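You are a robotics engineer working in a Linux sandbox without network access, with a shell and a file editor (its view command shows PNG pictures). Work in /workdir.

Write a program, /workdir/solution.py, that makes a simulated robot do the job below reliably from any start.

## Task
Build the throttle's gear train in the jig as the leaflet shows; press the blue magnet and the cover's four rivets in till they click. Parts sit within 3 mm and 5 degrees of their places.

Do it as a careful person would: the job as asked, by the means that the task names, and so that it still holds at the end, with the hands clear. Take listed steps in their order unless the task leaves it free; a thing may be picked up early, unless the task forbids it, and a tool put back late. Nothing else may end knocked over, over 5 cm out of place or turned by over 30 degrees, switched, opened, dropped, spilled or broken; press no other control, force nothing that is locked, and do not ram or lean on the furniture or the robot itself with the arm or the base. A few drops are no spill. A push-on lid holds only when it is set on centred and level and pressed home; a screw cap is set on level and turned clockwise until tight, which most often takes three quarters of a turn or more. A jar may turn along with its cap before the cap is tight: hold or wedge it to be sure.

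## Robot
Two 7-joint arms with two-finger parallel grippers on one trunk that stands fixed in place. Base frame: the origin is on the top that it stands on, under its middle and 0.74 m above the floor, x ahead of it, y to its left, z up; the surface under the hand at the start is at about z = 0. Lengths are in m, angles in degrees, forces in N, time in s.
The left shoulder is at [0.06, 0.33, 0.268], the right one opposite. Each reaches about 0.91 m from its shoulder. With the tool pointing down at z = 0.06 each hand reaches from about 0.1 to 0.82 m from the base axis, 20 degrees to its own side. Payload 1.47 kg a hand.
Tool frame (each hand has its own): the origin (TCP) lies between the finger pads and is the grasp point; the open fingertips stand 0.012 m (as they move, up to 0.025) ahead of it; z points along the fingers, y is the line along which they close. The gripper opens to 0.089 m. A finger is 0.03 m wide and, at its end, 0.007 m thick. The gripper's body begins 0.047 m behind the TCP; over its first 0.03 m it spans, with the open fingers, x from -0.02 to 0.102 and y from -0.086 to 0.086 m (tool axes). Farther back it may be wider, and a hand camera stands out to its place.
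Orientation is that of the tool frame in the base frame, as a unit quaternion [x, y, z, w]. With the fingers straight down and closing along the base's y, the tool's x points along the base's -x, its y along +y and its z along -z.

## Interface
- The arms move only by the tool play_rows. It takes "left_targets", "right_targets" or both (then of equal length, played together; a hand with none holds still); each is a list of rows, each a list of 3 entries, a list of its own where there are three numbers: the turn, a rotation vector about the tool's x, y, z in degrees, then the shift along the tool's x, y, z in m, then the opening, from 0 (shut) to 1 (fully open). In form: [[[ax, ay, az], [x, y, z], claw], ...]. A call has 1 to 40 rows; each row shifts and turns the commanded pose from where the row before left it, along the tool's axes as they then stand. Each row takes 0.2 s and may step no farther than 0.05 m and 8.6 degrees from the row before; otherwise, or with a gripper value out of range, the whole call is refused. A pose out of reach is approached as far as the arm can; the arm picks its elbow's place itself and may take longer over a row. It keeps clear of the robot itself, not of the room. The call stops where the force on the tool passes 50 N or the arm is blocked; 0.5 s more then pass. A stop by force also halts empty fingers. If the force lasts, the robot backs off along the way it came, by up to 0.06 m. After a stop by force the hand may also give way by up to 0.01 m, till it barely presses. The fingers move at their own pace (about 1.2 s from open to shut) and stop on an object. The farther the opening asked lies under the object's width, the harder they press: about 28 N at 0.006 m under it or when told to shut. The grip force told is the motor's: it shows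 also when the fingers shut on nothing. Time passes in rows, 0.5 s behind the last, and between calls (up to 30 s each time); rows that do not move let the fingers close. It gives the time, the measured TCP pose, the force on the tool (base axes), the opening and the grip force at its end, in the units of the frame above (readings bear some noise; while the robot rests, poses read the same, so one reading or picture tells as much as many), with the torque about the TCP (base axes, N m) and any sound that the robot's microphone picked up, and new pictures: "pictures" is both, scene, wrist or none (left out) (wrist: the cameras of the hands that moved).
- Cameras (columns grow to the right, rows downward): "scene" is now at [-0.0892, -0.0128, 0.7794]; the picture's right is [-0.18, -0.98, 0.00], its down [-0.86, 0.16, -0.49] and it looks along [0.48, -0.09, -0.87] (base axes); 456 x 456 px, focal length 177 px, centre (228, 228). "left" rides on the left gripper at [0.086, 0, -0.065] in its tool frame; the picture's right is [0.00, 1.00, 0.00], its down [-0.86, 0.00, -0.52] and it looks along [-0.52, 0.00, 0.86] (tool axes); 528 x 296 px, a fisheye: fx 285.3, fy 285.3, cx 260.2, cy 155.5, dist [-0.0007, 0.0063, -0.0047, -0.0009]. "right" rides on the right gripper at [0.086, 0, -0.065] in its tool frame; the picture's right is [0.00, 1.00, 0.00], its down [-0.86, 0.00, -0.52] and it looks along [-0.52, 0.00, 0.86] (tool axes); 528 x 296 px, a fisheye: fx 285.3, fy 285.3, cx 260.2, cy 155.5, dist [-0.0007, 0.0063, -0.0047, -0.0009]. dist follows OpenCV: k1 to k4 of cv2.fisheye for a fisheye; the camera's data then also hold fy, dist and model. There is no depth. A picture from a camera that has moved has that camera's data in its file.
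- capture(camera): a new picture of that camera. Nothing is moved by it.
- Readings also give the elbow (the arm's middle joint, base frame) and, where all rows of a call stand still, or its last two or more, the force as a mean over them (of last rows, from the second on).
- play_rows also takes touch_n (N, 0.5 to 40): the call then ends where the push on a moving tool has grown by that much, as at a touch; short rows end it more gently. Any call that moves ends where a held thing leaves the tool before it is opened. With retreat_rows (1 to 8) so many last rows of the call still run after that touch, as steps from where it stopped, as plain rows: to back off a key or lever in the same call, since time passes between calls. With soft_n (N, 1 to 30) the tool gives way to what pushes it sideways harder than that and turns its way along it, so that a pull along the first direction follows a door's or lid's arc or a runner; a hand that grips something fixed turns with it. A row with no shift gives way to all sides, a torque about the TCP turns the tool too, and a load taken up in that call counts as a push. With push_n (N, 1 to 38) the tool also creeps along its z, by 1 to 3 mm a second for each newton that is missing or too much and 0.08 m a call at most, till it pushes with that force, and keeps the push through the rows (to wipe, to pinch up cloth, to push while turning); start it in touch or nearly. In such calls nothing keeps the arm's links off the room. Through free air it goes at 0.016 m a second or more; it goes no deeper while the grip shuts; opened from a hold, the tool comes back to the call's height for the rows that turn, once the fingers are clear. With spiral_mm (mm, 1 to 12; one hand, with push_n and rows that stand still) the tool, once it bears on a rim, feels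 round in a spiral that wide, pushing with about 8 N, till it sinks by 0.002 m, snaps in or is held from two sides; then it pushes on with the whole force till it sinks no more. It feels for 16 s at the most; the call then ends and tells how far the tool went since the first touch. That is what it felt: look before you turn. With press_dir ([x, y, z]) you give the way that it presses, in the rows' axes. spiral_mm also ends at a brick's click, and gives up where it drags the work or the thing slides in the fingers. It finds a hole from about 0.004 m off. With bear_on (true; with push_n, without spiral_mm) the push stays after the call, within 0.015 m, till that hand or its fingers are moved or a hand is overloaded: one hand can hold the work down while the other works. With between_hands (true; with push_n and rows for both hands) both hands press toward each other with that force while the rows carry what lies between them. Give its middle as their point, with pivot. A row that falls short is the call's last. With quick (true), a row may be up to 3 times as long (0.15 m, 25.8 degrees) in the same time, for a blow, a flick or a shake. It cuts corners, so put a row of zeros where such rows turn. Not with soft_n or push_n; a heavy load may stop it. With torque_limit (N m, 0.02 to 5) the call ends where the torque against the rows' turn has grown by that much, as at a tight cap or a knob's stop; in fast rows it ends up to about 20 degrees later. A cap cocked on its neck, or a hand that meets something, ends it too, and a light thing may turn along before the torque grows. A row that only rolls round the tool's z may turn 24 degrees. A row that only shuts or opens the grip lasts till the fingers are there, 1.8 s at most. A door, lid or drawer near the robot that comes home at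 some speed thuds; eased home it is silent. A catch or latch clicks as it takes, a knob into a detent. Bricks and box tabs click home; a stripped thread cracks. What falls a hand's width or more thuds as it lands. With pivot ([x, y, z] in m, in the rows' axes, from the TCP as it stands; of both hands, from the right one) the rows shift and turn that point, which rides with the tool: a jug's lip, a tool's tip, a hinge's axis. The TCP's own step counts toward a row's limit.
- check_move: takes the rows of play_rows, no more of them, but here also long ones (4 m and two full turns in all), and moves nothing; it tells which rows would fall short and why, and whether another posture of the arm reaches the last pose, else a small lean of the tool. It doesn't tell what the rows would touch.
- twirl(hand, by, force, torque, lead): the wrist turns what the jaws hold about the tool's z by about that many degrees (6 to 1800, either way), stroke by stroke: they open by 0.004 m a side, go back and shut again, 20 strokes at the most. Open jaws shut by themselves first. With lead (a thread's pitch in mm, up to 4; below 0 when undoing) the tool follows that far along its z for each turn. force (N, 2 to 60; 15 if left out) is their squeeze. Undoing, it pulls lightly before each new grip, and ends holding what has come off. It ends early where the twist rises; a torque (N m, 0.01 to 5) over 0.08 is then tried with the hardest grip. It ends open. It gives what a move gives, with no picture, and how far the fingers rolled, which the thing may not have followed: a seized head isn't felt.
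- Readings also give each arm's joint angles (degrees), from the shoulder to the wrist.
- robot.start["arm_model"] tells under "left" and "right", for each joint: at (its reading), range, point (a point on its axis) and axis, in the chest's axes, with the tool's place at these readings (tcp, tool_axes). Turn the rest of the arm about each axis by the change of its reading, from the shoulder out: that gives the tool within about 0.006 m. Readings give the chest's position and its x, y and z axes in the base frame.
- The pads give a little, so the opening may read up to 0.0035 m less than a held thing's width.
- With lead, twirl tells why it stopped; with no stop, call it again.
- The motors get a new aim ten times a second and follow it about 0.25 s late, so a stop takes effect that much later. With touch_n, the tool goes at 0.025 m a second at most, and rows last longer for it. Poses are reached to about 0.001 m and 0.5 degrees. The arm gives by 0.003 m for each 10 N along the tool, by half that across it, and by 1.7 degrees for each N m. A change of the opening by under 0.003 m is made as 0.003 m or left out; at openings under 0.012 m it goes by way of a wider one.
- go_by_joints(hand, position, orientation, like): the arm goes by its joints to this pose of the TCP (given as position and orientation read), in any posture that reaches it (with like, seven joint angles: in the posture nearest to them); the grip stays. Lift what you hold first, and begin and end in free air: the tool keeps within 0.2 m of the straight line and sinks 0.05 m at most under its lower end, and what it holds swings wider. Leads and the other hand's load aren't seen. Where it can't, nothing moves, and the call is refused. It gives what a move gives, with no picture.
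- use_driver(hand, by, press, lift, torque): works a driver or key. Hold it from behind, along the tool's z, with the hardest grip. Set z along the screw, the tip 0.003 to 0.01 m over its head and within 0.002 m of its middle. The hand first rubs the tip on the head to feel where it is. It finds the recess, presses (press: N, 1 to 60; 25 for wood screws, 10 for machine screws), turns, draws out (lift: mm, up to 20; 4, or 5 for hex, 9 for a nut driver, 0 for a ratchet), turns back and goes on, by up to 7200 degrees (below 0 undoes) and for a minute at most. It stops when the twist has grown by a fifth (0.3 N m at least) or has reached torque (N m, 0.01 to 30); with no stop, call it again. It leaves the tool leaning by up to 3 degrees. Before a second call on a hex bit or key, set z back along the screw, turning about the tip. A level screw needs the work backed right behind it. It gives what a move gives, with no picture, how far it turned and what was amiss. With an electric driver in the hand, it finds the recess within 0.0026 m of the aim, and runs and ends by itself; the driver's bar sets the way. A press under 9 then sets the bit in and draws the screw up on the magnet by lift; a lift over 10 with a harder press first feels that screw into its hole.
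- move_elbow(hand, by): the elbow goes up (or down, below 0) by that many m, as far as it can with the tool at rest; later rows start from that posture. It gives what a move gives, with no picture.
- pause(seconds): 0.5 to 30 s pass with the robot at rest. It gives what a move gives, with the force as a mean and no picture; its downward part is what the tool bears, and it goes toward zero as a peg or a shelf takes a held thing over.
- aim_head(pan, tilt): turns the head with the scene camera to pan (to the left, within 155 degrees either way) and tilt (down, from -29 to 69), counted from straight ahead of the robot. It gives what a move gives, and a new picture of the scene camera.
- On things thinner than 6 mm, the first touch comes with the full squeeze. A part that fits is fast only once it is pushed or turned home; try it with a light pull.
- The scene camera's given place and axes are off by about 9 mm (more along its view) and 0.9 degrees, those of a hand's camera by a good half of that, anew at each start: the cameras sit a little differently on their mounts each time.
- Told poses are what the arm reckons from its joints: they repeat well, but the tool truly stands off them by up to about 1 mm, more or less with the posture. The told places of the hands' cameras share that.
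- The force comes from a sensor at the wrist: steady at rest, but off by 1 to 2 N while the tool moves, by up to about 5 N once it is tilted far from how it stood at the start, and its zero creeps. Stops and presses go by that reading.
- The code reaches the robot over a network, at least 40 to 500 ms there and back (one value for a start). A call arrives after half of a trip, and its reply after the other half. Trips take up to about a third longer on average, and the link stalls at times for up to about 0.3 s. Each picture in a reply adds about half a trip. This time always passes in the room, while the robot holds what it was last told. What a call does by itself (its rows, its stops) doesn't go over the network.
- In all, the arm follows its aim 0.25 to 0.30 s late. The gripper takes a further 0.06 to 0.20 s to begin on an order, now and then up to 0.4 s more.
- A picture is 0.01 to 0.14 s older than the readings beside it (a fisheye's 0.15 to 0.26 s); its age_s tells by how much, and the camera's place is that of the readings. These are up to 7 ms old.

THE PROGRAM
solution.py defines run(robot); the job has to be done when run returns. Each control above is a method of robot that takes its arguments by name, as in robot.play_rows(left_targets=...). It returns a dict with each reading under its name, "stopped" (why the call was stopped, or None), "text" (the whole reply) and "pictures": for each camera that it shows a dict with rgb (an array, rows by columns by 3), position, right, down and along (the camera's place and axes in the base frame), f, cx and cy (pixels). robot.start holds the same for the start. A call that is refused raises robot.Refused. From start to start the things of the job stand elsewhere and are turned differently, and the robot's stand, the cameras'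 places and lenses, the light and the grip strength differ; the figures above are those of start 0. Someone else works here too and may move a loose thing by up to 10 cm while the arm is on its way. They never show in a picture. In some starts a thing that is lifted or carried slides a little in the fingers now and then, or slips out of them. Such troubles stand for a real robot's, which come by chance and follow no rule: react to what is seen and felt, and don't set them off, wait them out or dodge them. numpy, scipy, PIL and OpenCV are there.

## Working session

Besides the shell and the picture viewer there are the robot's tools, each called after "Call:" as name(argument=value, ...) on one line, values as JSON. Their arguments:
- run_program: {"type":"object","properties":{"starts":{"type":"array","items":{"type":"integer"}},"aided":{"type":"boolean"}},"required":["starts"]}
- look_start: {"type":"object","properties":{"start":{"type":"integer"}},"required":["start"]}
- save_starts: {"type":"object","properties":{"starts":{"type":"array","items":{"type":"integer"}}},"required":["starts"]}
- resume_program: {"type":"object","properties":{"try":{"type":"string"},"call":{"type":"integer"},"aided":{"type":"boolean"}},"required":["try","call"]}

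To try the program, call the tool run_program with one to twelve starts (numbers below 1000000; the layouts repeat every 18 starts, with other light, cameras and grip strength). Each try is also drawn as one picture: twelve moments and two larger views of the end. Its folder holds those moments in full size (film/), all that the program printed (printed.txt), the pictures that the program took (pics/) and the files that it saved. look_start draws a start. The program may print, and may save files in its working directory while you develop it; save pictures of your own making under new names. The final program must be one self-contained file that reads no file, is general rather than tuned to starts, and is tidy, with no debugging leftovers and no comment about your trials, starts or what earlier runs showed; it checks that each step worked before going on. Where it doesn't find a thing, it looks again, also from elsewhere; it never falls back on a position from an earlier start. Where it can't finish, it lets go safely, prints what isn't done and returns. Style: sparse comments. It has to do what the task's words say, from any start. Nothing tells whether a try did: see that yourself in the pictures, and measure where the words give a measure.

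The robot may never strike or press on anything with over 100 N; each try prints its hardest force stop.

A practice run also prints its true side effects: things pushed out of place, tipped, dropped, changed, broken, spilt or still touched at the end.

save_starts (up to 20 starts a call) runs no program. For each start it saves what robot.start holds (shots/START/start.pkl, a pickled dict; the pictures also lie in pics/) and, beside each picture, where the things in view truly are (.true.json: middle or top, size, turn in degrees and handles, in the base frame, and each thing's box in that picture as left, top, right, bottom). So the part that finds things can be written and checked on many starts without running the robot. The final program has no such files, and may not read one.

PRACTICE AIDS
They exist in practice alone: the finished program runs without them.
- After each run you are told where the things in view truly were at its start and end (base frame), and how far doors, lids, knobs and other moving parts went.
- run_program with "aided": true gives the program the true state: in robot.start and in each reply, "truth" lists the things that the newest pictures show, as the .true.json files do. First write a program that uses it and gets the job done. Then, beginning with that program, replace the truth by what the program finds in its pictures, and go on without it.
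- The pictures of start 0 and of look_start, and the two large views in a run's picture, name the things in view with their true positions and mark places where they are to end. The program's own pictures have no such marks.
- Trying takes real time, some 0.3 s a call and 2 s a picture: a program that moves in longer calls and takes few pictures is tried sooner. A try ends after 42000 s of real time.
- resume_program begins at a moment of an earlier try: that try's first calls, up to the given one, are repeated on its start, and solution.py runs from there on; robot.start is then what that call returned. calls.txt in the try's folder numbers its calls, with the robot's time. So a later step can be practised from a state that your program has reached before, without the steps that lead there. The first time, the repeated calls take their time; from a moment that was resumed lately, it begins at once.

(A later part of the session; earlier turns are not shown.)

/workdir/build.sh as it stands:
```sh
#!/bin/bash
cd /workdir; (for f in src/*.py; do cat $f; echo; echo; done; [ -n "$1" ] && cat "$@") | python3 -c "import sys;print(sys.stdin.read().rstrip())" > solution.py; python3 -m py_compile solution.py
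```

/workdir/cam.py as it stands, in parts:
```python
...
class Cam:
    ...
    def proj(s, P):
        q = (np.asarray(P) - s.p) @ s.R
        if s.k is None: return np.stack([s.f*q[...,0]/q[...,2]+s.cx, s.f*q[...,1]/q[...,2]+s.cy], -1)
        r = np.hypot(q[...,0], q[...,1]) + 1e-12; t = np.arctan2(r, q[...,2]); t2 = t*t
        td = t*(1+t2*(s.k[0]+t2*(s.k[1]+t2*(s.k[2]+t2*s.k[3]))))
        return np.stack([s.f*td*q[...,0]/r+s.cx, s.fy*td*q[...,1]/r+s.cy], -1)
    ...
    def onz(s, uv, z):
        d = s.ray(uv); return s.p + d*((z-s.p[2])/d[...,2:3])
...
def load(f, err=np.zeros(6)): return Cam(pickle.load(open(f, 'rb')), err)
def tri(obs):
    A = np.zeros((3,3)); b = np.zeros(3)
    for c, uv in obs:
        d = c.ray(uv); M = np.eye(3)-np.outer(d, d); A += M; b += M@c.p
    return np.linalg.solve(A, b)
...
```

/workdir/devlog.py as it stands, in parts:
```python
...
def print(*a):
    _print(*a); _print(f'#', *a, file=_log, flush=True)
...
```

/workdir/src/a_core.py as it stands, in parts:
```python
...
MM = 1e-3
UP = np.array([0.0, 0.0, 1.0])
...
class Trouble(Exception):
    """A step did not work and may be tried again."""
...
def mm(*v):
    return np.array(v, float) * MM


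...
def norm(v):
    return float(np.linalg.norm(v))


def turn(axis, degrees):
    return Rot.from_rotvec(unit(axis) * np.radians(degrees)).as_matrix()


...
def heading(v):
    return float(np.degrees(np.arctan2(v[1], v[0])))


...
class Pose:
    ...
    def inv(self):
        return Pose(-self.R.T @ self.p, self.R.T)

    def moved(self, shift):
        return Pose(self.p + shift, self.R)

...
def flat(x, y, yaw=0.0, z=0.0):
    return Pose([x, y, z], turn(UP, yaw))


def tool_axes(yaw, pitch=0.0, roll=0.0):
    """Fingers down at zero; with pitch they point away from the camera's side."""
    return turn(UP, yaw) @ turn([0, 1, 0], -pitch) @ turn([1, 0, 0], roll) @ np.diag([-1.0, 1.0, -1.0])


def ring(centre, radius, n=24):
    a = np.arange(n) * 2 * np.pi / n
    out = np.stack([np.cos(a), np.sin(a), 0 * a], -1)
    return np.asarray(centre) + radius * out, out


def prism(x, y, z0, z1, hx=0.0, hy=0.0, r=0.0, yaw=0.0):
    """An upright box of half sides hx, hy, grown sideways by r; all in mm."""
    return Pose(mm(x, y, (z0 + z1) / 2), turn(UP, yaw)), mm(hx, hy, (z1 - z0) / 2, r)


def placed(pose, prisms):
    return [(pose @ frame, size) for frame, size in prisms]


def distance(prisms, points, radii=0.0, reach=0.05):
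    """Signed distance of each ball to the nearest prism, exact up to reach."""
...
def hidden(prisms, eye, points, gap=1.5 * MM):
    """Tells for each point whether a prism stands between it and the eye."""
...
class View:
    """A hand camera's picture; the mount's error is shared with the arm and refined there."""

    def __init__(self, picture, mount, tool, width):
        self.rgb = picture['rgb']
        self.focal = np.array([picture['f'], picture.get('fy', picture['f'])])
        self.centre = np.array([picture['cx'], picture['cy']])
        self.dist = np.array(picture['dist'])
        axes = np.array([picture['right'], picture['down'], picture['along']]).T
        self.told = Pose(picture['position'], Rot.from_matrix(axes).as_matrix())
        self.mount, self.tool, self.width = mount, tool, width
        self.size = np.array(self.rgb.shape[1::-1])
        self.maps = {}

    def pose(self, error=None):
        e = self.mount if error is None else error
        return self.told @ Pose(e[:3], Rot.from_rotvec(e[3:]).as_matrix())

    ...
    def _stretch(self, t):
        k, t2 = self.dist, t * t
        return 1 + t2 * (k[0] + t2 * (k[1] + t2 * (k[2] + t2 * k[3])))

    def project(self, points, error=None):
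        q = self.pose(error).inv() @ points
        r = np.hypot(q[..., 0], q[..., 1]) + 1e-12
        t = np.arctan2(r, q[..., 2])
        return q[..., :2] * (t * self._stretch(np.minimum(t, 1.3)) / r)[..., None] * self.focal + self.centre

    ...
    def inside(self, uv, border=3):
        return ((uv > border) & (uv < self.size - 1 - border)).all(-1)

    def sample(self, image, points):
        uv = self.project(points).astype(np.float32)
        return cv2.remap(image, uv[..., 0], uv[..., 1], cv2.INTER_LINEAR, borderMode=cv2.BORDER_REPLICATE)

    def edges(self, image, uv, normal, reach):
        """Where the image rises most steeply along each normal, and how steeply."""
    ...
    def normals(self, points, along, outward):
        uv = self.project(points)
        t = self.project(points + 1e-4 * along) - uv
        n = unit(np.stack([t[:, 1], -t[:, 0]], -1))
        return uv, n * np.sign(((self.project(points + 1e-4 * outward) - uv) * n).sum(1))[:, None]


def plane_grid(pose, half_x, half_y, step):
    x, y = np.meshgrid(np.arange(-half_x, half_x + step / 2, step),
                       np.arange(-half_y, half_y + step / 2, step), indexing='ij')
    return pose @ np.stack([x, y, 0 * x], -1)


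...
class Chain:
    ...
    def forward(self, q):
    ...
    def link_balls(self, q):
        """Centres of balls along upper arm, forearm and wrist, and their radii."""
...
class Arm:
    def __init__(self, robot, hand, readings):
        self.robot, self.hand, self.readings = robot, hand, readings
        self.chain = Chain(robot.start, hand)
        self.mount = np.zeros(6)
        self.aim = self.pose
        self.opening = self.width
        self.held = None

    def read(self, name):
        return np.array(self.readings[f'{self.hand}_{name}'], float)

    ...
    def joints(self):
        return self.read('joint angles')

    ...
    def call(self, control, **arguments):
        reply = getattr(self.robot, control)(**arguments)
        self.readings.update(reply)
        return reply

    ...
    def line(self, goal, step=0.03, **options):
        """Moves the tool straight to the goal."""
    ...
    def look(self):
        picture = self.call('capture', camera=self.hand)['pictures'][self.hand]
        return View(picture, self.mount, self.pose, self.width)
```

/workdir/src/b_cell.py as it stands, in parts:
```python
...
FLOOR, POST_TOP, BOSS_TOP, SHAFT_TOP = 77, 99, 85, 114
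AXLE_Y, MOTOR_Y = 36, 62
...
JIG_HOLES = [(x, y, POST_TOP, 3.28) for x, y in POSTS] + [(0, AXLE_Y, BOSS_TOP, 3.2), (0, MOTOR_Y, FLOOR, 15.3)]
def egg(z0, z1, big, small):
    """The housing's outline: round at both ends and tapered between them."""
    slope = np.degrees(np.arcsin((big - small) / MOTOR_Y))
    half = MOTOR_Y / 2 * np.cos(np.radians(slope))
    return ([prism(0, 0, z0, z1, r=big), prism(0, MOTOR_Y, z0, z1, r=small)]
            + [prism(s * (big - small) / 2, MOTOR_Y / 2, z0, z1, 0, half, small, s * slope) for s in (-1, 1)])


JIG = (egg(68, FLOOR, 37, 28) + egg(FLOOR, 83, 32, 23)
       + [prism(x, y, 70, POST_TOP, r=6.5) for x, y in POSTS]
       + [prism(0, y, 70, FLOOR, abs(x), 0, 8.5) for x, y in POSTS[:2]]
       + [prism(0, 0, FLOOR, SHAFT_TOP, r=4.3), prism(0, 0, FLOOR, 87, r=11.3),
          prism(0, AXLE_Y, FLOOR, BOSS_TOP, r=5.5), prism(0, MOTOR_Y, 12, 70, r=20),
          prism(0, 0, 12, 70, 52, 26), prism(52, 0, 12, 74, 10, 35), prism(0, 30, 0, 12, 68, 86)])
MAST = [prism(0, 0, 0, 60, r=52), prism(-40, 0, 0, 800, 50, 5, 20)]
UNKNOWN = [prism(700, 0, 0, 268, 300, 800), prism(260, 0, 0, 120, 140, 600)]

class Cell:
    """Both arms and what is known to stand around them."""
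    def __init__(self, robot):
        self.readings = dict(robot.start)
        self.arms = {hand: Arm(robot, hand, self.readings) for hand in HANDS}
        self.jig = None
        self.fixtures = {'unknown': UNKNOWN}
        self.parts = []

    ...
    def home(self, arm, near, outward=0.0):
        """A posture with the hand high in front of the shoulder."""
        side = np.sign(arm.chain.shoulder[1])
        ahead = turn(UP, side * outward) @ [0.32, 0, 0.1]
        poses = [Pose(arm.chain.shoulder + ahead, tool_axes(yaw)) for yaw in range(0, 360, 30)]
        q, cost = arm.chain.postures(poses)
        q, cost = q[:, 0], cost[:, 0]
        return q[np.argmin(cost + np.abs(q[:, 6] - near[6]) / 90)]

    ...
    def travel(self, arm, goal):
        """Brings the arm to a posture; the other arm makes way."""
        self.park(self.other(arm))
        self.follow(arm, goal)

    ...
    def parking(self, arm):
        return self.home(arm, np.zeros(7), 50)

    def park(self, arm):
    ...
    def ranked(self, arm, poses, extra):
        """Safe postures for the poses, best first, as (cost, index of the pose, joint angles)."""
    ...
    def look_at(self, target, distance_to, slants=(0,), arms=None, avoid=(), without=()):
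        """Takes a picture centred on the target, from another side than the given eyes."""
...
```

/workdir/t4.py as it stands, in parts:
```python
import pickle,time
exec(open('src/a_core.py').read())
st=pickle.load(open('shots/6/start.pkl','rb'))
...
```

View /workdir/v/a.png

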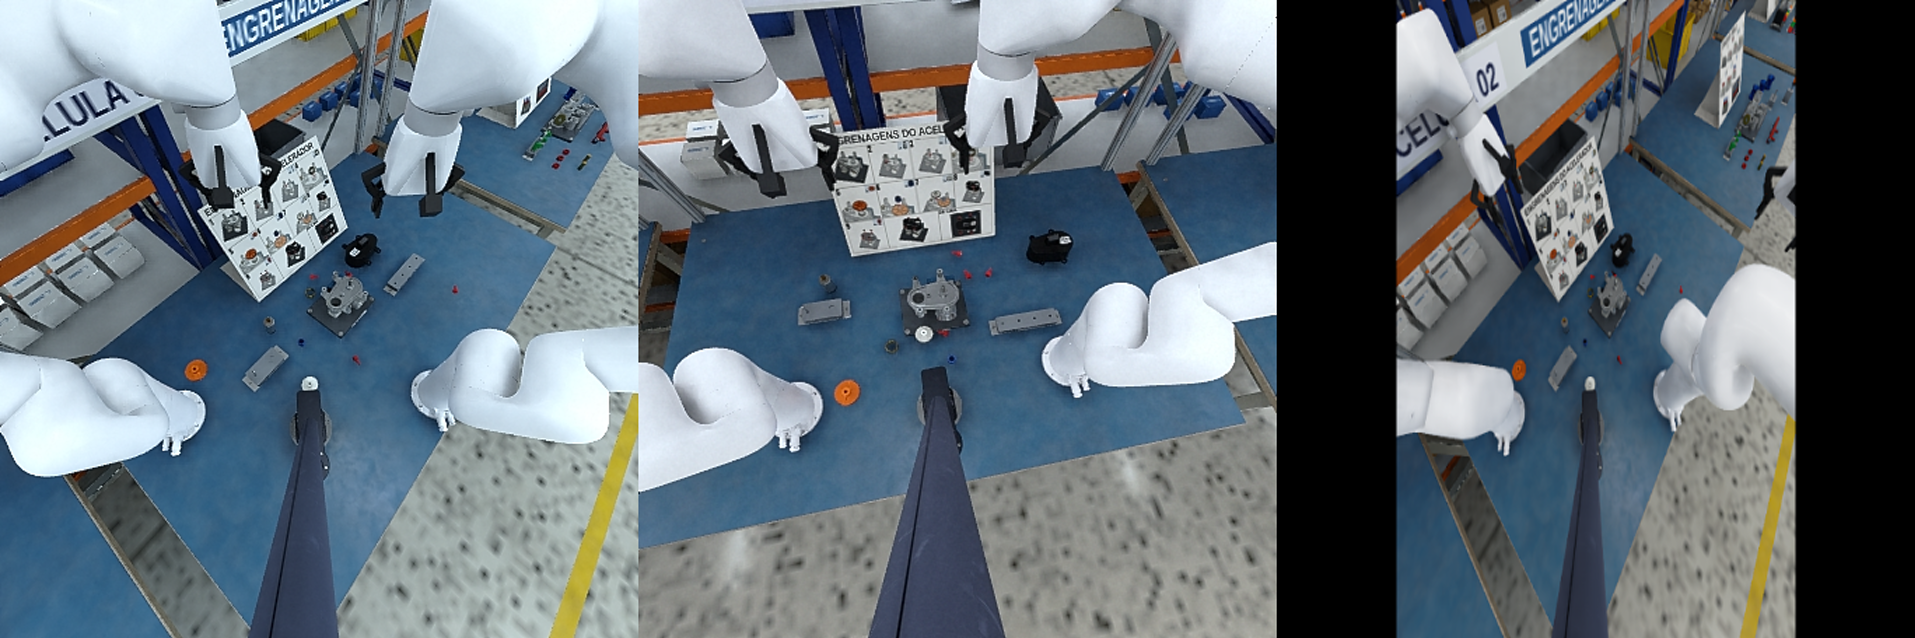

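```bash
cd /workdir
cat > t5.py <<'EOF'
from cam import *
import json
x=np.load('v/x6.npy')
C=[load(f'runs/004_start6/x_jig_{k:02d}.pkl',x[:6]+x[30+6*k:36+6*k]) for k in range(11)]
for n in ['cover_0','cover_1','cover_2','rack_0','rack_1','rivet_0']: C.append(load(f'runs/004_start6/x_{n}.pkl',x[:6]))
O=np.array([0.360,-0.0026,0])
def m(k,x,y,ox,oy): return (C[k],np.array([527-((x-ox+.5)/1.8-.5),295-((y-oy+.5)/1.8-.5)]))
F={'rack h1':[m(14,1287,762,950,533),m(15,346,1297,0,1066),m(11,389,498,0,0)],
'rack h4':[m(14,1631,766,950,533),m(15,682,1302,0,1066),m(11,645,495,0,0),m(16,1301,1500,950,1066)],
'rack top near left':[m(14,1250,815,950,533),m(15,300,1338,0,1066)],
'rack top far right':[m(14,1665,714,950,533),m(15,703,1267,0,1066),m(16,1364,1422,950,1066)],
'rack flange near left':[m(14,1229,812,950,533),m(15,271,1367,0,1066)],
'rack flange near right':[m(14,1683,816,950,533),m(15,750,1370,0,1066),m(16,1431,1563,950,1066)],
'holder hole':[m(0,136,185,0,0),m(2,96,760,0,533),m(6,534,129,0,0),m(5,1497,1084,950,1066)],
'holder axle foot':[m(0,78,186,0,0),m(2,38,762,0,533),m(6,529,106,0,0)],
'holder top near right':[m(0,160,218,0,0),m(2,122,785,0,533),m(6,507,140,0,0)],
'holder top far right':[m(0,162,148,0,0),m(2,134,728,0,533),m(6,567,140,0,0)],
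'holder top near left':[m(0,69,220,0,0),m(2,19,791,0,533),m(6,504,101,0,0)],
'holder flange near right':[m(0,192,218,0,0),m(2,143,808,0,533),m(6,507,171,0,0)],
'plate near left':[m(0,360,340,0,0),m(2,315,953,0,533)],
'plate near right':[m(0,627,341,0,0),m(2,672,955,0,533)],
'plate far left':[m(0,364,132,0,0),m(8,538,590,0,533)],
'cover ear1':[m(11,429,377,0,0),m(12,1362,372,950,0),m(13,348,802,0,533)],
'cover ear2':[m(11,569,350,0,0),m(12,1538,349,950,0),m(13,412,917,0,533)],
'cover label a':[m(11,528,211,0,0),m(12,1475,206,950,0),m(13,539,795,0,533)],
'cover label b':[m(11,595,190,0,0),m(12,1534,198,950,0),m(13,596,845,0,533)],
'cover label c':[m(11,611,236,0,0),m(12,1554,225,950,0),m(13,559,874,0,533)],
'cover label d':[m(11,544,260,0,0),m(12,1491,235,950,0),m(13,503,823,0,533)],
'conn a':[m(11,425,252,0,0),m(12,1381,178,950,0),m(13,471,697,0,533)],
'conn b':[m(11,507,222,0,0),m(12,1453,169,950,0),m(13,523,745,0,533)],
'conn c':[m(11,520,260,0,0),m(12,1467,188,950,0),m(13,492,765,0,533)],
'conn d':[m(11,438,291,0,0),m(12,1391,197,950,0),m(13,439,714,0,533)],
}
P={k:tri(v) for k,v in F.items()}
Rc=Rot.from_euler('z',20,degrees=True).as_matrix()
for k in P:
    q=P[k]-O if k[:3] not in('cov','con') else (P[k]-[0.397,-0.183,0])@Rc
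    print(k,np.round(q*1e3,1),[float(np.round(np.linalg.norm(c.proj(P[k])-u),1)) for c,u in F[k]])
print('ear3',(C[11].onz(m(11,366,193,0,0)[1],0.026)-[0.397,-0.183,0])@Rc*1e3,(C[11].onz(m(11,493,127,0,0)[1],0.026)-[0.397,-0.183,0])@Rc*1e3)
d=pickle.load(open('shots/7/start.pkl','rb'))['pictures']['scene']; c=Cam(d); J=np.array([0.26,-0.0526,0])
for u in [(697,213),(1116,166),(1245,423),(640,548)]: print('bench',np.round((c.onz(np.array([u[0]-638.4,u[1]])/1.4,0)-J)*1e3))
L=load('runs/003_start6/x_leaf_all.pkl',x[:6])
for u in [(352,718),(1245,724)]: print('leaf foot',np.round((L.onz(np.array([527-u[0]/3,295-u[1]/3]),0)-[0.641,0.115,0])@Rot.from_euler('z',-11,degrees=True).as_matrix()*1e3))
L0=load('runs/003_start6/x_leaf_03.pkl',x[:6]);L1=load('runs/003_start6/x_leaf_02.pkl',x[:6])
C+=[L0,L1]
print('leaf top',np.round((tri([m(17,1573,572,950,533),m(18,817,600,0,533)])-[0.641,0.115,0])@Rot.from_euler('z',-11,degrees=True).as_matrix()*1e3))
EOF
python3 t5.py
```

```text
rack h1 [ -80.  -138.7   19.8] [0.6, 0.3, 0.3]
rack h4 [ -80.  -264.9   19.1] [0.4, 0.9, 0.3, 0.3]
rack top near left [ -99.6 -124.6   19.2] [1.2, 1.2]
rack top far right [ -60.1 -280.    19.6] [1.2, 0.8, 0.6]
rack flange near left [ -99.7 -107.9    1.5] [0.3, 0.3]
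rack flange near right [ -99.6 -296.4    1.2] [0.1, 0.1, 0.1]
holder hole [ 39.5 287.9  20.5] [0.7, 0.3, 0.4, 0.3]
holder axle foot [ 41.5 356.6  17. ] [0.1, 0.3, 0.2]
holder top near right [ 15.5 253.9  25.9] [3.9, 4.1, 0.9]
holder top far right [ 65.1 265.1  20.7] [0.6, 0.7, 0.6]
holder top near left [ 15.6 362.5  19.4] [0.9, 0.8, 0.7]
holder flange near right [ 1.560e+01  2.481e+02 -2.000e-01] [0.3, 0.7, 0.4]
plate near left [-64.8 113.2  11.8] [0.8, 1.2]
plate near right [-64.5 -57.6   9.2] [1.0, 1.3]
plate far left [ 81.1 124.9 -34.6] [0.1, 0.1]
cover ear1 [-42.4  37.8  25.9] [0.4, 0.6, 0.2]
cover ear2 [-52.2 -24.8  25. ] [0.4, 1.0, 0.6]
cover label a [  9.9 -24.7  48.3] [0.7, 0.6, 0.7]
cover label b [  9.8 -53.6  46.8] [0.4, 0.4, 0.6]
cover label c [ -9.2 -53.3  45.8] [0.8, 1.0, 1.9]
cover label d [ -9.2 -24.4  46.6] [0.8, 0.6, 0.9]
conn a [ 8.  15.4 70.9] [1.4, 0.7, 1.3]
conn b [  8.4 -14.4  68.3] [0.6, 0.7, 0.8]
conn c [ -5.8 -14.3  67.7] [0.4, 0.9, 1.0]
conn d [-6.5 15.6 70.8] [1.2, 0.6, 0.6]
ear3 [43.02172834 36.98935832 26.        ] [ 51.94067942 -25.48985954  26.        ]
bench [480. 721.   0.]
bench [ 446. -646.    0.]
bench [-397. -631.    0.]
bench [-405.  702.    0.]
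leaf foot [-94. 212.   0.]
leaf foot [ -93. -213.    0.]
leaf top [  54. -210.  264.]
```

```bash
cd /workdir
python3 - <<'EOF'
import re
s=open('src/a_core.py').read()
s=s.replace('''    """A hand camera's picture; the mount's error is shared with the arm and refined there."""

    def __init__(self, picture, mount, tool, width):''','''    """A picture; the error of the camera's mount is shared with the arm and refined there."""

    def __init__(self, picture, mount, tool=None, width=None):''')
s=s.replace("self.dist = np.array(picture['dist'])","self.dist = picture.get('dist')")
s=s.replace('''        k, t2 = self.dist, t * t
''','''        if self.dist is None:
            return np.tan(t) / t
        k, t2 = self.dist, t * t
''')
s=s.replace('''        self.size = np.array(self.rgb.shape[1::-1])
        self.maps = {}
''','''        self.size = np.array(self.rgb.shape[1::-1])
        self.colour = self.rgb.astype(np.float32)
        self.grey = self.colour.mean(2)
        self.light = np.log(self.grey + 10)
        self.blue = (self.colour[..., 2] - self.colour[..., 0]) / (self.colour[..., 2] + self.colour[..., 0] + 10)
''')
s=s.replace("cv2.INTER_LINEAR, borderMode=cv2.BORDER_REPLICATE)","cv2.INTER_LINEAR)")
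open('src/a_core.py','w').write(s)
s=open('src/b_cell.py').read()
s=s.replace("prism(0, 30, 0, 12, 68, 86)])","prism(0, 28, 0, 11, 65, 85)]\n       + [prism(x, y, 11, 18, r=6) for x in (-55, 55) for y in (-47, 103)])")
s=s.replace("UNKNOWN = [prism(700, 0, 0, 268, 300, 800), prism(260, 0, 0, 120, 140, 600)]",
"""SIGN_FRAME = [prism(585, 0, 270, 1200, 200, 1200)]
UNKNOWN = [prism(420, 0, 0, 268, 180, 700), prism(100, 0, 0, 118, 300, 500)]""")
s=s.replace("self.fixtures = {'unknown': UNKNOWN}","self.fixtures = {}")
s=s.replace("[0.32, 0, 0.1]","[0.34, 0, 0.08]")
s=s.replace('''        return self.home(arm, np.zeros(7), 50)
''','''        if arm.parking is None:
            options = np.array([self.home(arm, np.zeros(7), outward) for outward in (60, 80, 100, 120, 40)])
            points = np.concatenate([arm.chain.link_balls(options)[0], arm.chain.forward(options)[0][:, None]], 1)
            arm.parking = options[distance(self.fixtures['sign'], points, 0.0, 0.15).min(1).argmax()]
        return arm.parking
''')
open('src/b_cell.py','w').write(s)
s=open('src/a_core.py').read()
s=s.replace("        self.held = None\n","        self.held = self.parking = self.jig = None\n")
open('src/a_core.py','w').write(s)
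EOF
cat > src/c_jig.py <<'EOF'
# ---------------------------------------------------------------- finding the jig

def patch(prisms, z, step, without=(), grow=0.0):
    """Points at height z (mm) over the prisms' footprint."""
    def under(solids):
        level = [(Pose(frame.p * [1, 1, 0], frame.R), size) for frame, size in solids]
        return distance(level, points, reach=0.1)

    points = plane_grid(Pose(), 0.16, 0.16, step * MM).reshape(-1, 3)
    keep = under(prisms) < grow * MM
    if without:
        keep &= under(without) > 0
    return points[keep] + UP * z * MM


def match(terms, around, half, step, yaws, rises=(0.0,)):
    """Slides and turns a pattern over the bench; a term is (view, image, level points, weight)."""
    reach = int(max(np.linalg.norm(points[:, :2], axis=1).max() for _, _, points, _ in terms) / step) + 2
    n = np.ceil(np.broadcast_to(half, 2) / step).astype(int)
    best = (-np.inf, None)
    for rise in rises:
        maps = [view.sample(image, plane_grid(around.moved(UP * (points[0, 2] + rise)), *(n + reach) * step, step))
                for view, image, points, _ in terms]
        for yaw in yaws:
            score = 0
            for image, (_, _, points, weight) in zip(maps, terms):
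                cells = np.rint((points @ turn(UP, yaw).T)[:, :2] / step).astype(int) + reach
                kernel = np.zeros((2 * reach + 1,) * 2, np.float32)
                np.add.at(kernel, tuple(cells.T), weight / len(points))
                score = score + cv2.matchTemplate(image, kernel, cv2.TM_CCORR)
            at = np.array(np.unravel_index(score.argmax(), score.shape))
            if score.max() > best[0]:
                best = (float(score.max()), around @ flat(*(at - n) * step, yaw, rise))
    return best


def bench_maps(view, around):
    """How much each pixel looks like the blue mat, and how much lighter than the mat it is."""
    points = plane_grid(around, 0.25, 0.4, 0.01)
    seen = view.inside(view.project(points))
    blue, light = (view.sample(image, points)[seen] for image in (view.blue, view.light))
    mat = blue >= np.percentile(blue, 50)
    return (np.clip(view.blue / np.median(blue[mat]) * 2.5 - 0.7, 0, 1).astype(np.float32),
            np.clip((view.light - np.median(light[mat])) / 0.4, -1, 1).astype(np.float32))


def find_jig(view, around, half, step, yaws):
    """The jig's rough pose: a light housing with a dark pocket over a dark plate on the mat."""
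    blue, light = bench_maps(view, around)
    eye = around.inv() @ view.eye
    pocket = [prism(0, MOTOR_Y, 0, 1, r=13)]
    housing = patch(egg(0, 1, 34, 25), FLOOR + 3, step / MM, [prism(0, MOTOR_Y, 0, 1, r=17)])
    plate = patch([prism(0, 28, 0, 1, 62, 82)], 11.5, step / MM)
    mat = patch([prism(0, 28, 0, 1, 82, 102)], 0, step / MM, [prism(0, 28, 0, 1, 68, 88)])
    plate, mat = (points[~hidden(JIG, eye, points)] for points in (plate, mat))
    terms = [(blue, mat, 1), (blue, housing, -0.5), (blue, plate, -0.5), (light, housing, 0.6),
             (light, plate, -0.3), (light, patch(pocket, FLOOR, step / MM), -0.3)]
    return match([(view, *term) for term in terms], around, half, step, yaws)


def find_holes(view, jig):
    """The jig's pose that lays the pattern of its small holes over the picture."""
    terms = []
    for z in (POST_TOP, BOSS_TOP):
        centres = [mm(x, y, z) for x, y, top, _ in JIG_HOLES if top == z]
        for radii, weight in (((0.7, 2), -1), ((4.2, 5.2), 1)):
            points = np.vstack([ring(c, r * MM, 12)[0] for c in centres for r in radii])
            terms.append((view, view.light, points, weight * len(centres) / 5))
    return match(terms, jig, 0.022, 0.7 * MM, np.arange(-3, 3.1, 1), np.arange(-15, 16, 5) * MM)


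def hole_edges(view, jig, holes, reach, in_sight=None):
    """Rim points of the dark holes in the jig's frame, with their places and normals in the picture."""
    rings = [ring(mm(x, y, z), r * MM, 24 if r < 8 else 48) for x, y, z, r in holes]
    points, outward = (np.vstack(v) for v in zip(*rings))
    uv, normal = view.normals(jig @ points, np.cross(UP, outward) @ jig.R.T, outward @ jig.R.T)
    uv, strength = view.edges(view.grey, uv, normal, reach)
    keep = strength > 0.06 * ndi.map_coordinates(view.grey, (uv + 2 * normal).T[::-1], order=1) + 2
    if in_sight:
        keep &= in_sight(jig @ (points + UP * MM))
    return points[keep], uv[keep], normal[keep]


def calibrate(views, guesses, mount, jig):
    """Fits the camera's mount and the jig's pose to pictures of the jig's holes."""
    def unpack(x):
        return jig @ flat(x[0], x[1], np.degrees(x[2])), [x[3:9] + e for e in x[9:].reshape(-1, 6)]

    def residuals(x):
        pose, errors = unpack(x)
        out = [((view.project(pose @ points, e) - uv) * normal).sum(1) * 0.6
               for view, e, (points, uv, normal) in zip(views, errors, seen)]
        return np.concatenate(out + [x[3:6] / 0.02, x[6:9] / 0.03, x[9:] / 0.0005])

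    x = np.r_[np.zeros(3), mount, np.zeros(6 * len(views))]
    for reach in (2.5, 1.5):
        seen = [hole_edges(view, guess, JIG_HOLES, reach) for view, guess in zip(views, guesses)]
        fit = least_squares(residuals, x, loss='soft_l1', f_scale=0.3, x_scale=1e-3, max_nfev=40)
        x = fit.x
        pose, errors = unpack(x)
        mount[:] = x[3:9]
        guesses = [view.pose() @ view.pose(e).inv() @ pose for view, e in zip(views, errors)]
    return pose, guesses, float(np.median(np.abs(fit.fun))) / 0.6
EOF
cat > t6.py <<'EOF'
import pickle,time,json,glob
for f in sorted(glob.glob('src/[abc]_*.py')): exec(open(f).read())
for s in range(18):
    st=pickle.load(open(f'shots/{s}/start.pkl','rb'))
    ax=[t for c in ('scene','left','right') for t in json.load(open(f'shots/{s}/pics/000_{c}.true.json'))['things'] if t['name']=='idler axle'][0]
    J=flat(*ax['centre'][:2],ax['yaw']+90)@flat(-0.04,-0.3476)
    v=View(st['pictures']['scene'],np.zeros(6)); t=time.time()
    sc,P=find_jig(v,flat(0.33,0),(0.25,0.42),0.005,range(-80,81,8))
    sc2,P2=find_jig(v,P,0.03,0.003,range(-12,13,2))
    print(s,np.round(J.p[:2],3),round(sc,2),np.round((J.inv()@P).p*1e3),round(heading((J.inv()@P).R[:,0])),round(sc2,2),np.round((J.inv()@P2).p*1e3),round(heading((J.inv()@P2).R[:,0])),round(time.time()-t,2))
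EOF
python3 t6.py
```

```text
0 [ 0.36  -0.053] 1.84 [ 5. 13.  0.] 0 1.89 [ 2. 10.  0.] 0 0.18
1 [ 0.31  -0.103] 1.78 [ 0. -7.  0.] 0 1.85 [ 0. -7.  0.] 0 0.17
2 [ 0.31  -0.003] 1.88 [ -5. -12.   0.] 0 1.86 [ -5. -12.   0.] 2 0.16
3 [0.31  0.047] 1.87 [10. 13.  0.] 0 1.92 [ 7. 10.  0.] 0 0.16
4 [0.36  0.047] 1.87 [15. -7.  0.] 0 1.9 [15. -7.  0.] 0 0.16
5 [ 0.36  -0.053] 1.91 [-15.  13.   0.] 0 1.96 [-15.  10.   0.] 0 0.16
6 [ 0.36  -0.003] 1.9 [20.  3.  0.] 0 1.96 [17.  3.  0.] 0 0.16
7 [ 0.26  -0.053] 1.73 [20. 13.  0.] 0 1.79 [20. 13.  0.] 0 0.17
8 [0.26  0.047] 1.91 [10.  8.  0.] 0 1.94 [13.  8.  0.] 4 0.16
9 [ 0.36  -0.053] 1.85 [ 5. 18.  0.] 0 1.87 [ 5. 18.  0.] -2 0.15
10 [ 0.363 -0.136] 1.5 [6. 3. 0.] 3 1.76 [6. 3. 0.] 1 0.15
11 [0.26  0.097] 1.85 [15.  8.  0.] 0 1.93 [12.  5.  0.] 0 0.16
12 [ 0.26  -0.053] 1.82 [ 5. -2.  0.] 0 1.85 [ 5. -2.  0.] -2 0.16
13 [ 0.36  -0.003] 1.76 [20. -7.  0.] 0 1.83 [17. -7.  0.] 0 0.15
14 [ 0.36  -0.153] 1.82 [ 5. 13.  0.] 0 1.92 [ 5. 10.  0.] -2 0.15
15 [0.36  0.097] 1.8 [20.  3.  0.] 0 1.87 [17. -0.  0.] 0 0.15
16 [ 0.36  -0.003] 1.79 [5. 8. 0.] 0 1.85 [5. 8. 0.] 0 0.15
17 [0.26  0.097] 1.85 [0. 8. 0.] 0 1.9 [0. 5. 0.] 0 0.15
```

```bash
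cd /workdir; cat >> src/c_jig.py <<'EOF'


def locate_station(cell):
    """Finds the jig with the head camera, which tells where the arms may go."""
    picture = cell.readings['pictures'].get('scene')
    for pan, tilt in ((0, 62), (-20, 58), (20, 58), (0, 50), (0, 68), (None, None)):
        if picture is not None:
            view = View(picture, np.zeros(6))
            _, rough = find_jig(view, flat(0.35, 0), (0.27, 0.45), 0.005, range(-80, 81, 6))
            score, jig = find_jig(view, rough, 0.03, 0.003, range(-12, 13, 2))
            if score > 1.45:
                cell.jig = jig
                cell.fixtures = {name: placed(jig, prisms) for name, prisms in
                                 (('jig', JIG), ('sign', SIGN_FRAME), ('unknown', UNKNOWN))}
                return
        if pan is None:
            raise Trouble('the jig was not found')
        for arm in cell.arms.values():
            aside = arm.chain.shoulder + [0.27, 0, 0.1]
            arm.line(Pose(aside, arm.pose.R))
        picture = cell.arms['left'].call('aim_head', pan=pan, tilt=tilt)['pictures']['scene']


def calibrate_hand(cell, arm):
    """Looks at the jig from above and from four sides, turning only the wrist between the sides."""
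    view = cell.look_at(cell.jig @ mm(0, 31, 90), 0.26, arms=[arm])
    _, jig = find_jig(view, cell.jig, 0.05, 0.002, range(-10, 11, 2))
    score, guess = find_holes(view, jig)
    if score < 0.35:
        raise Trouble("the jig's holes were not found")
    views, guesses = [view], [guess]
    jig, guesses, _ = calibrate(views, guesses, arm.mount, jig)
    plans = cell.ranked(arm, [Pose(jig @ mm(0, 31, 170), tool_axes(yaw)) for yaw in range(0, 360, 45)], np.zeros(8))
    if not plans:
        raise Trouble('the jig is out of reach')
    q = plans[0][2].copy()
    for last in np.array([135, 45, -45, -135]) * (1 if arm.joints[6] > 0 else -1):
        q[6] = last
        cell.travel(arm, q)
        view = arm.look()
        score, guess = find_holes(view, jig)
        if score > 0.35:
            views.append(view)
            guesses.append(guess)
    jig, _, miss = calibrate(views, guesses, arm.mount, jig)
    if len(views) < 4 or miss > 0.6:
        raise Trouble('the hand camera could not be calibrated')
    cell.jig = arm.jig = jig
    cell.fixtures['jig'] = placed(jig, JIG)
    print(arm.hand, len(views), round(miss, 2), np.round(arm.mount * 1e3, 2), np.round(jig.p * 1e3, 2), round(heading(jig.R[:, 0]), 2))
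EOF
cat > ex5.py <<'EOF'
def run(robot):
    cell = Cell(robot)
    locate_station(cell)
    for h, spots in (('left', [(-130, 290), (90, 330), (100, 60)]), ('right', [(-140, -20), (70, -270), (-130, -280)])):
        arm = cell.arms[h]
        calibrate_hand(cell, arm)
        for x, y in spots:
            cell.look_at(cell.jig @ mm(x, y, 0), 0.41, (0, 15), [arm])
    pickle.dump(dict(mount={h: a.mount for h, a in cell.arms.items()}, jig={h: (a.jig.p, a.jig.R) for h, a in cell.arms.items()}), open('cal.pkl', 'wb'))
EOF
./build.sh devlog.py ex5.py
```

```text
(no output)
```

Call:
run_program(starts=[6,10], aided=true)

```text
start 6: the program crashed; ended at 8 s after 4 calls; force stops 0; side effects: none; picture: runs/009_start6/film.png
truly, at the start (base frame, m): drive motor middle [0.304, 0.415, 0.032], turned 172.0 degrees; idler axle middle [0.4, 0.345, 0.029], turned -90.0 degrees; coil spring middle [0.321, 0.266, 0.006], turned -63.0 degrees; throttle gear middle [0.231, 0.226, 0.008], turned 176.0 degrees; idler gear middle [0.184, 0.094, 0.014], turned -130.0 degrees; gear cover middle [0.397, -0.183, 0.035], turned -70.0 degrees; magnet rotor middle [0.35, 0.127, 0.007], turned -92.0 degrees; push rivet middle [0.389, 0.177, 0.007], turned 165.0 degrees; push rivet middle [0.24, -0.348, 0.007], turned -145.0 degrees; push rivet middle [0.246, 0.027, 0.007], turned 30.0 degrees; push rivet middle [0.328, -0.296, 0.007], turned -129.0 degrees; gear train leaflet middle [0.641, 0.115, 0.133], turned -101.0 degrees
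truly, at the end (base frame, m): drive motor middle [0.304, 0.415, 0.032], turned 172.0 degrees; idler axle middle [0.4, 0.345, 0.029], turned -90.0 degrees; coil spring middle [0.321, 0.266, 0.006], turned -63.0 degrees; throttle gear middle [0.231, 0.226, 0.008], turned 176.0 degrees; idler gear middle [0.184, 0.094, 0.014], turned -130.0 degrees; gear cover middle [0.397, -0.183, 0.035], turned -70.0 degrees; magnet rotor middle [0.35, 0.127, 0.007], turned -92.0 degrees; push rivet middle [0.389, 0.177, 0.007], turned 165.0 degrees; push rivet middle [0.24, -0.348, 0.007], turned -145.0 degrees; push rivet middle [0.246, 0.027, 0.007], turned 30.0 degrees; push rivet middle [0.328, -0.296, 0.007], turned -129.0 degrees; gear train leaflet middle [0.641, 0.115, 0.133], turned -101.0 degrees
Traceback (most recent call last):
  File "solution.py", line 837, in run
    calibrate_hand(cell, arm)
    ~~~~~~~~~~~~~~^^^^^^^^^^^
  File "solution.py", line 770, in calibrate_hand
    view = cell.look_at(cell.jig @ mm(0, 31, 90), 0.26, arms=[arm])
  File "solution.py", line 636, in look_at
    return arm.look()
           ~~~~~~~~^^
  File "solution.py", line 825, in _look
    view = _look0(self)
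  File "solution.py", line 432, in look
    picture = self.call('capture', camera=self.hand)['pictures'][self.hand]
              ~~~~~~~~~^^^^^^^^^^^^^^^^^^^^^^^^^^^^^
  File "solution.py", line 820, in _logged
    _print(_N[0], f"t{rep['t']} cpu{t0:.0f}", self.hand[0], '<'.join(names), len(rows) if rows else '', opts or '', 'p', _r(self.pose.p*1e3), 'F', _r(self.force), 'w', round(self.width*1e3, 1), 'g', rep.get(self.hand+'_grip_force'), ('J', _r(self.joints, 0)) if control == 'go_by_joints' else '', ' | '.join(extra), file=_log, flush=True)
                      ~~~^^^^^
KeyError: 't'

start 10: the program crashed; ended at 6 s after 3 calls; force stops 0; side effects: none; picture: runs/009_start10/film.png
truly, at the start (base frame, m): drive motor middle [0.286, 0.098, 0.032], turned -94.0 degrees; idler axle middle [0.145, 0.138, 0.029], turned -45.0 degrees; coil spring middle [0.398, -0.025, 0.006], turned -32.0 degrees; throttle gear middle [0.177, 0.303, 0.008], turned -136.0 degrees; idler gear middle [0.109, -0.004, 0.014], turned 8.0 degrees; gear cover middle [0.54, -0.205, 0.035], turned 133.0 degrees; magnet rotor middle [0.235, 0.012, 0.007], turned 13.0 degrees; push rivet middle [0.168, -0.138, 0.007], turned -152.0 degrees; push rivet middle [0.458, -0.041, 0.007], turned -93.0 degrees; push rivet middle [0.375, -0.479, 0.007], turned -16.0 degrees; push rivet middle [0.461, -0.15, 0.007], turned 35.0 degrees; gear train leaflet middle [0.593, 0.045, 0.133], turned -48.0 degrees
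truly, at the end (base frame, m): drive motor middle [0.286, 0.098, 0.032], turned -94.0 degrees; idler axle middle [0.145, 0.138, 0.029], turned -45.0 degrees; coil spring middle [0.398, -0.025, 0.006], turned -32.0 degrees; throttle gear middle [0.177, 0.303, 0.008], turned -136.0 degrees; idler gear middle [0.109, -0.004, 0.014], turned 8.0 degrees; gear cover middle [0.54, -0.205, 0.035], turned 133.0 degrees; magnet rotor middle [0.235, 0.012, 0.007], turned 13.0 degrees; push rivet middle [0.168, -0.138, 0.007], turned -152.0 degrees; push rivet middle [0.458, -0.041, 0.007], turned -93.0 degrees; push rivet middle [0.375, -0.479, 0.007], turned -16.0 degrees; push rivet middle [0.461, -0.15, 0.007], turned 35.0 degrees; gear train leaflet middle [0.593, 0.045, 0.133], turned -48.0 degrees
Traceback (most recent call last):
  File "solution.py", line 837, in run
    calibrate_hand(cell, arm)
    ~~~~~~~~~~~~~~^^^^^^^^^^^
  File "solution.py", line 770, in calibrate_hand
    view = cell.look_at(cell.jig @ mm(0, 31, 90), 0.26, arms=[arm])
  File "solution.py", line 636, in look_at
    return arm.look()
           ~~~~~~~~^^
  File "solution.py", line 825, in _look
    view = _look0(self)
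  File "solution.py", line 432, in look
    picture = self.call('capture', camera=self.hand)['pictures'][self.hand]
              ~~~~~~~~~^^^^^^^^^^^^^^^^^^^^^^^^^^^^^
  File "solution.py", line 820, in _logged
    _print(_N[0], f"t{rep['t']} cpu{t0:.0f}", self.hand[0], '<'.join(names), len(rows) if rows else '', opts or '', 'p', _r(self.pose.p*1e3), 'F', _r(self.force), 'w', round(self.width*1e3, 1), 'g', rep.get(self.hand+'_grip_force'), ('J', _r(self.joints, 0)) if control == 'go_by_joints' else '', ' | '.join(extra), file=_log, flush=True)
                      ~~~^^^^^
KeyError: 't'
```

```bash
cd /workdir; cut -c1-250 runs/010_start10/log.txt
```

```text
cut: runs/010_start10/log.txt: No such file or directory
```

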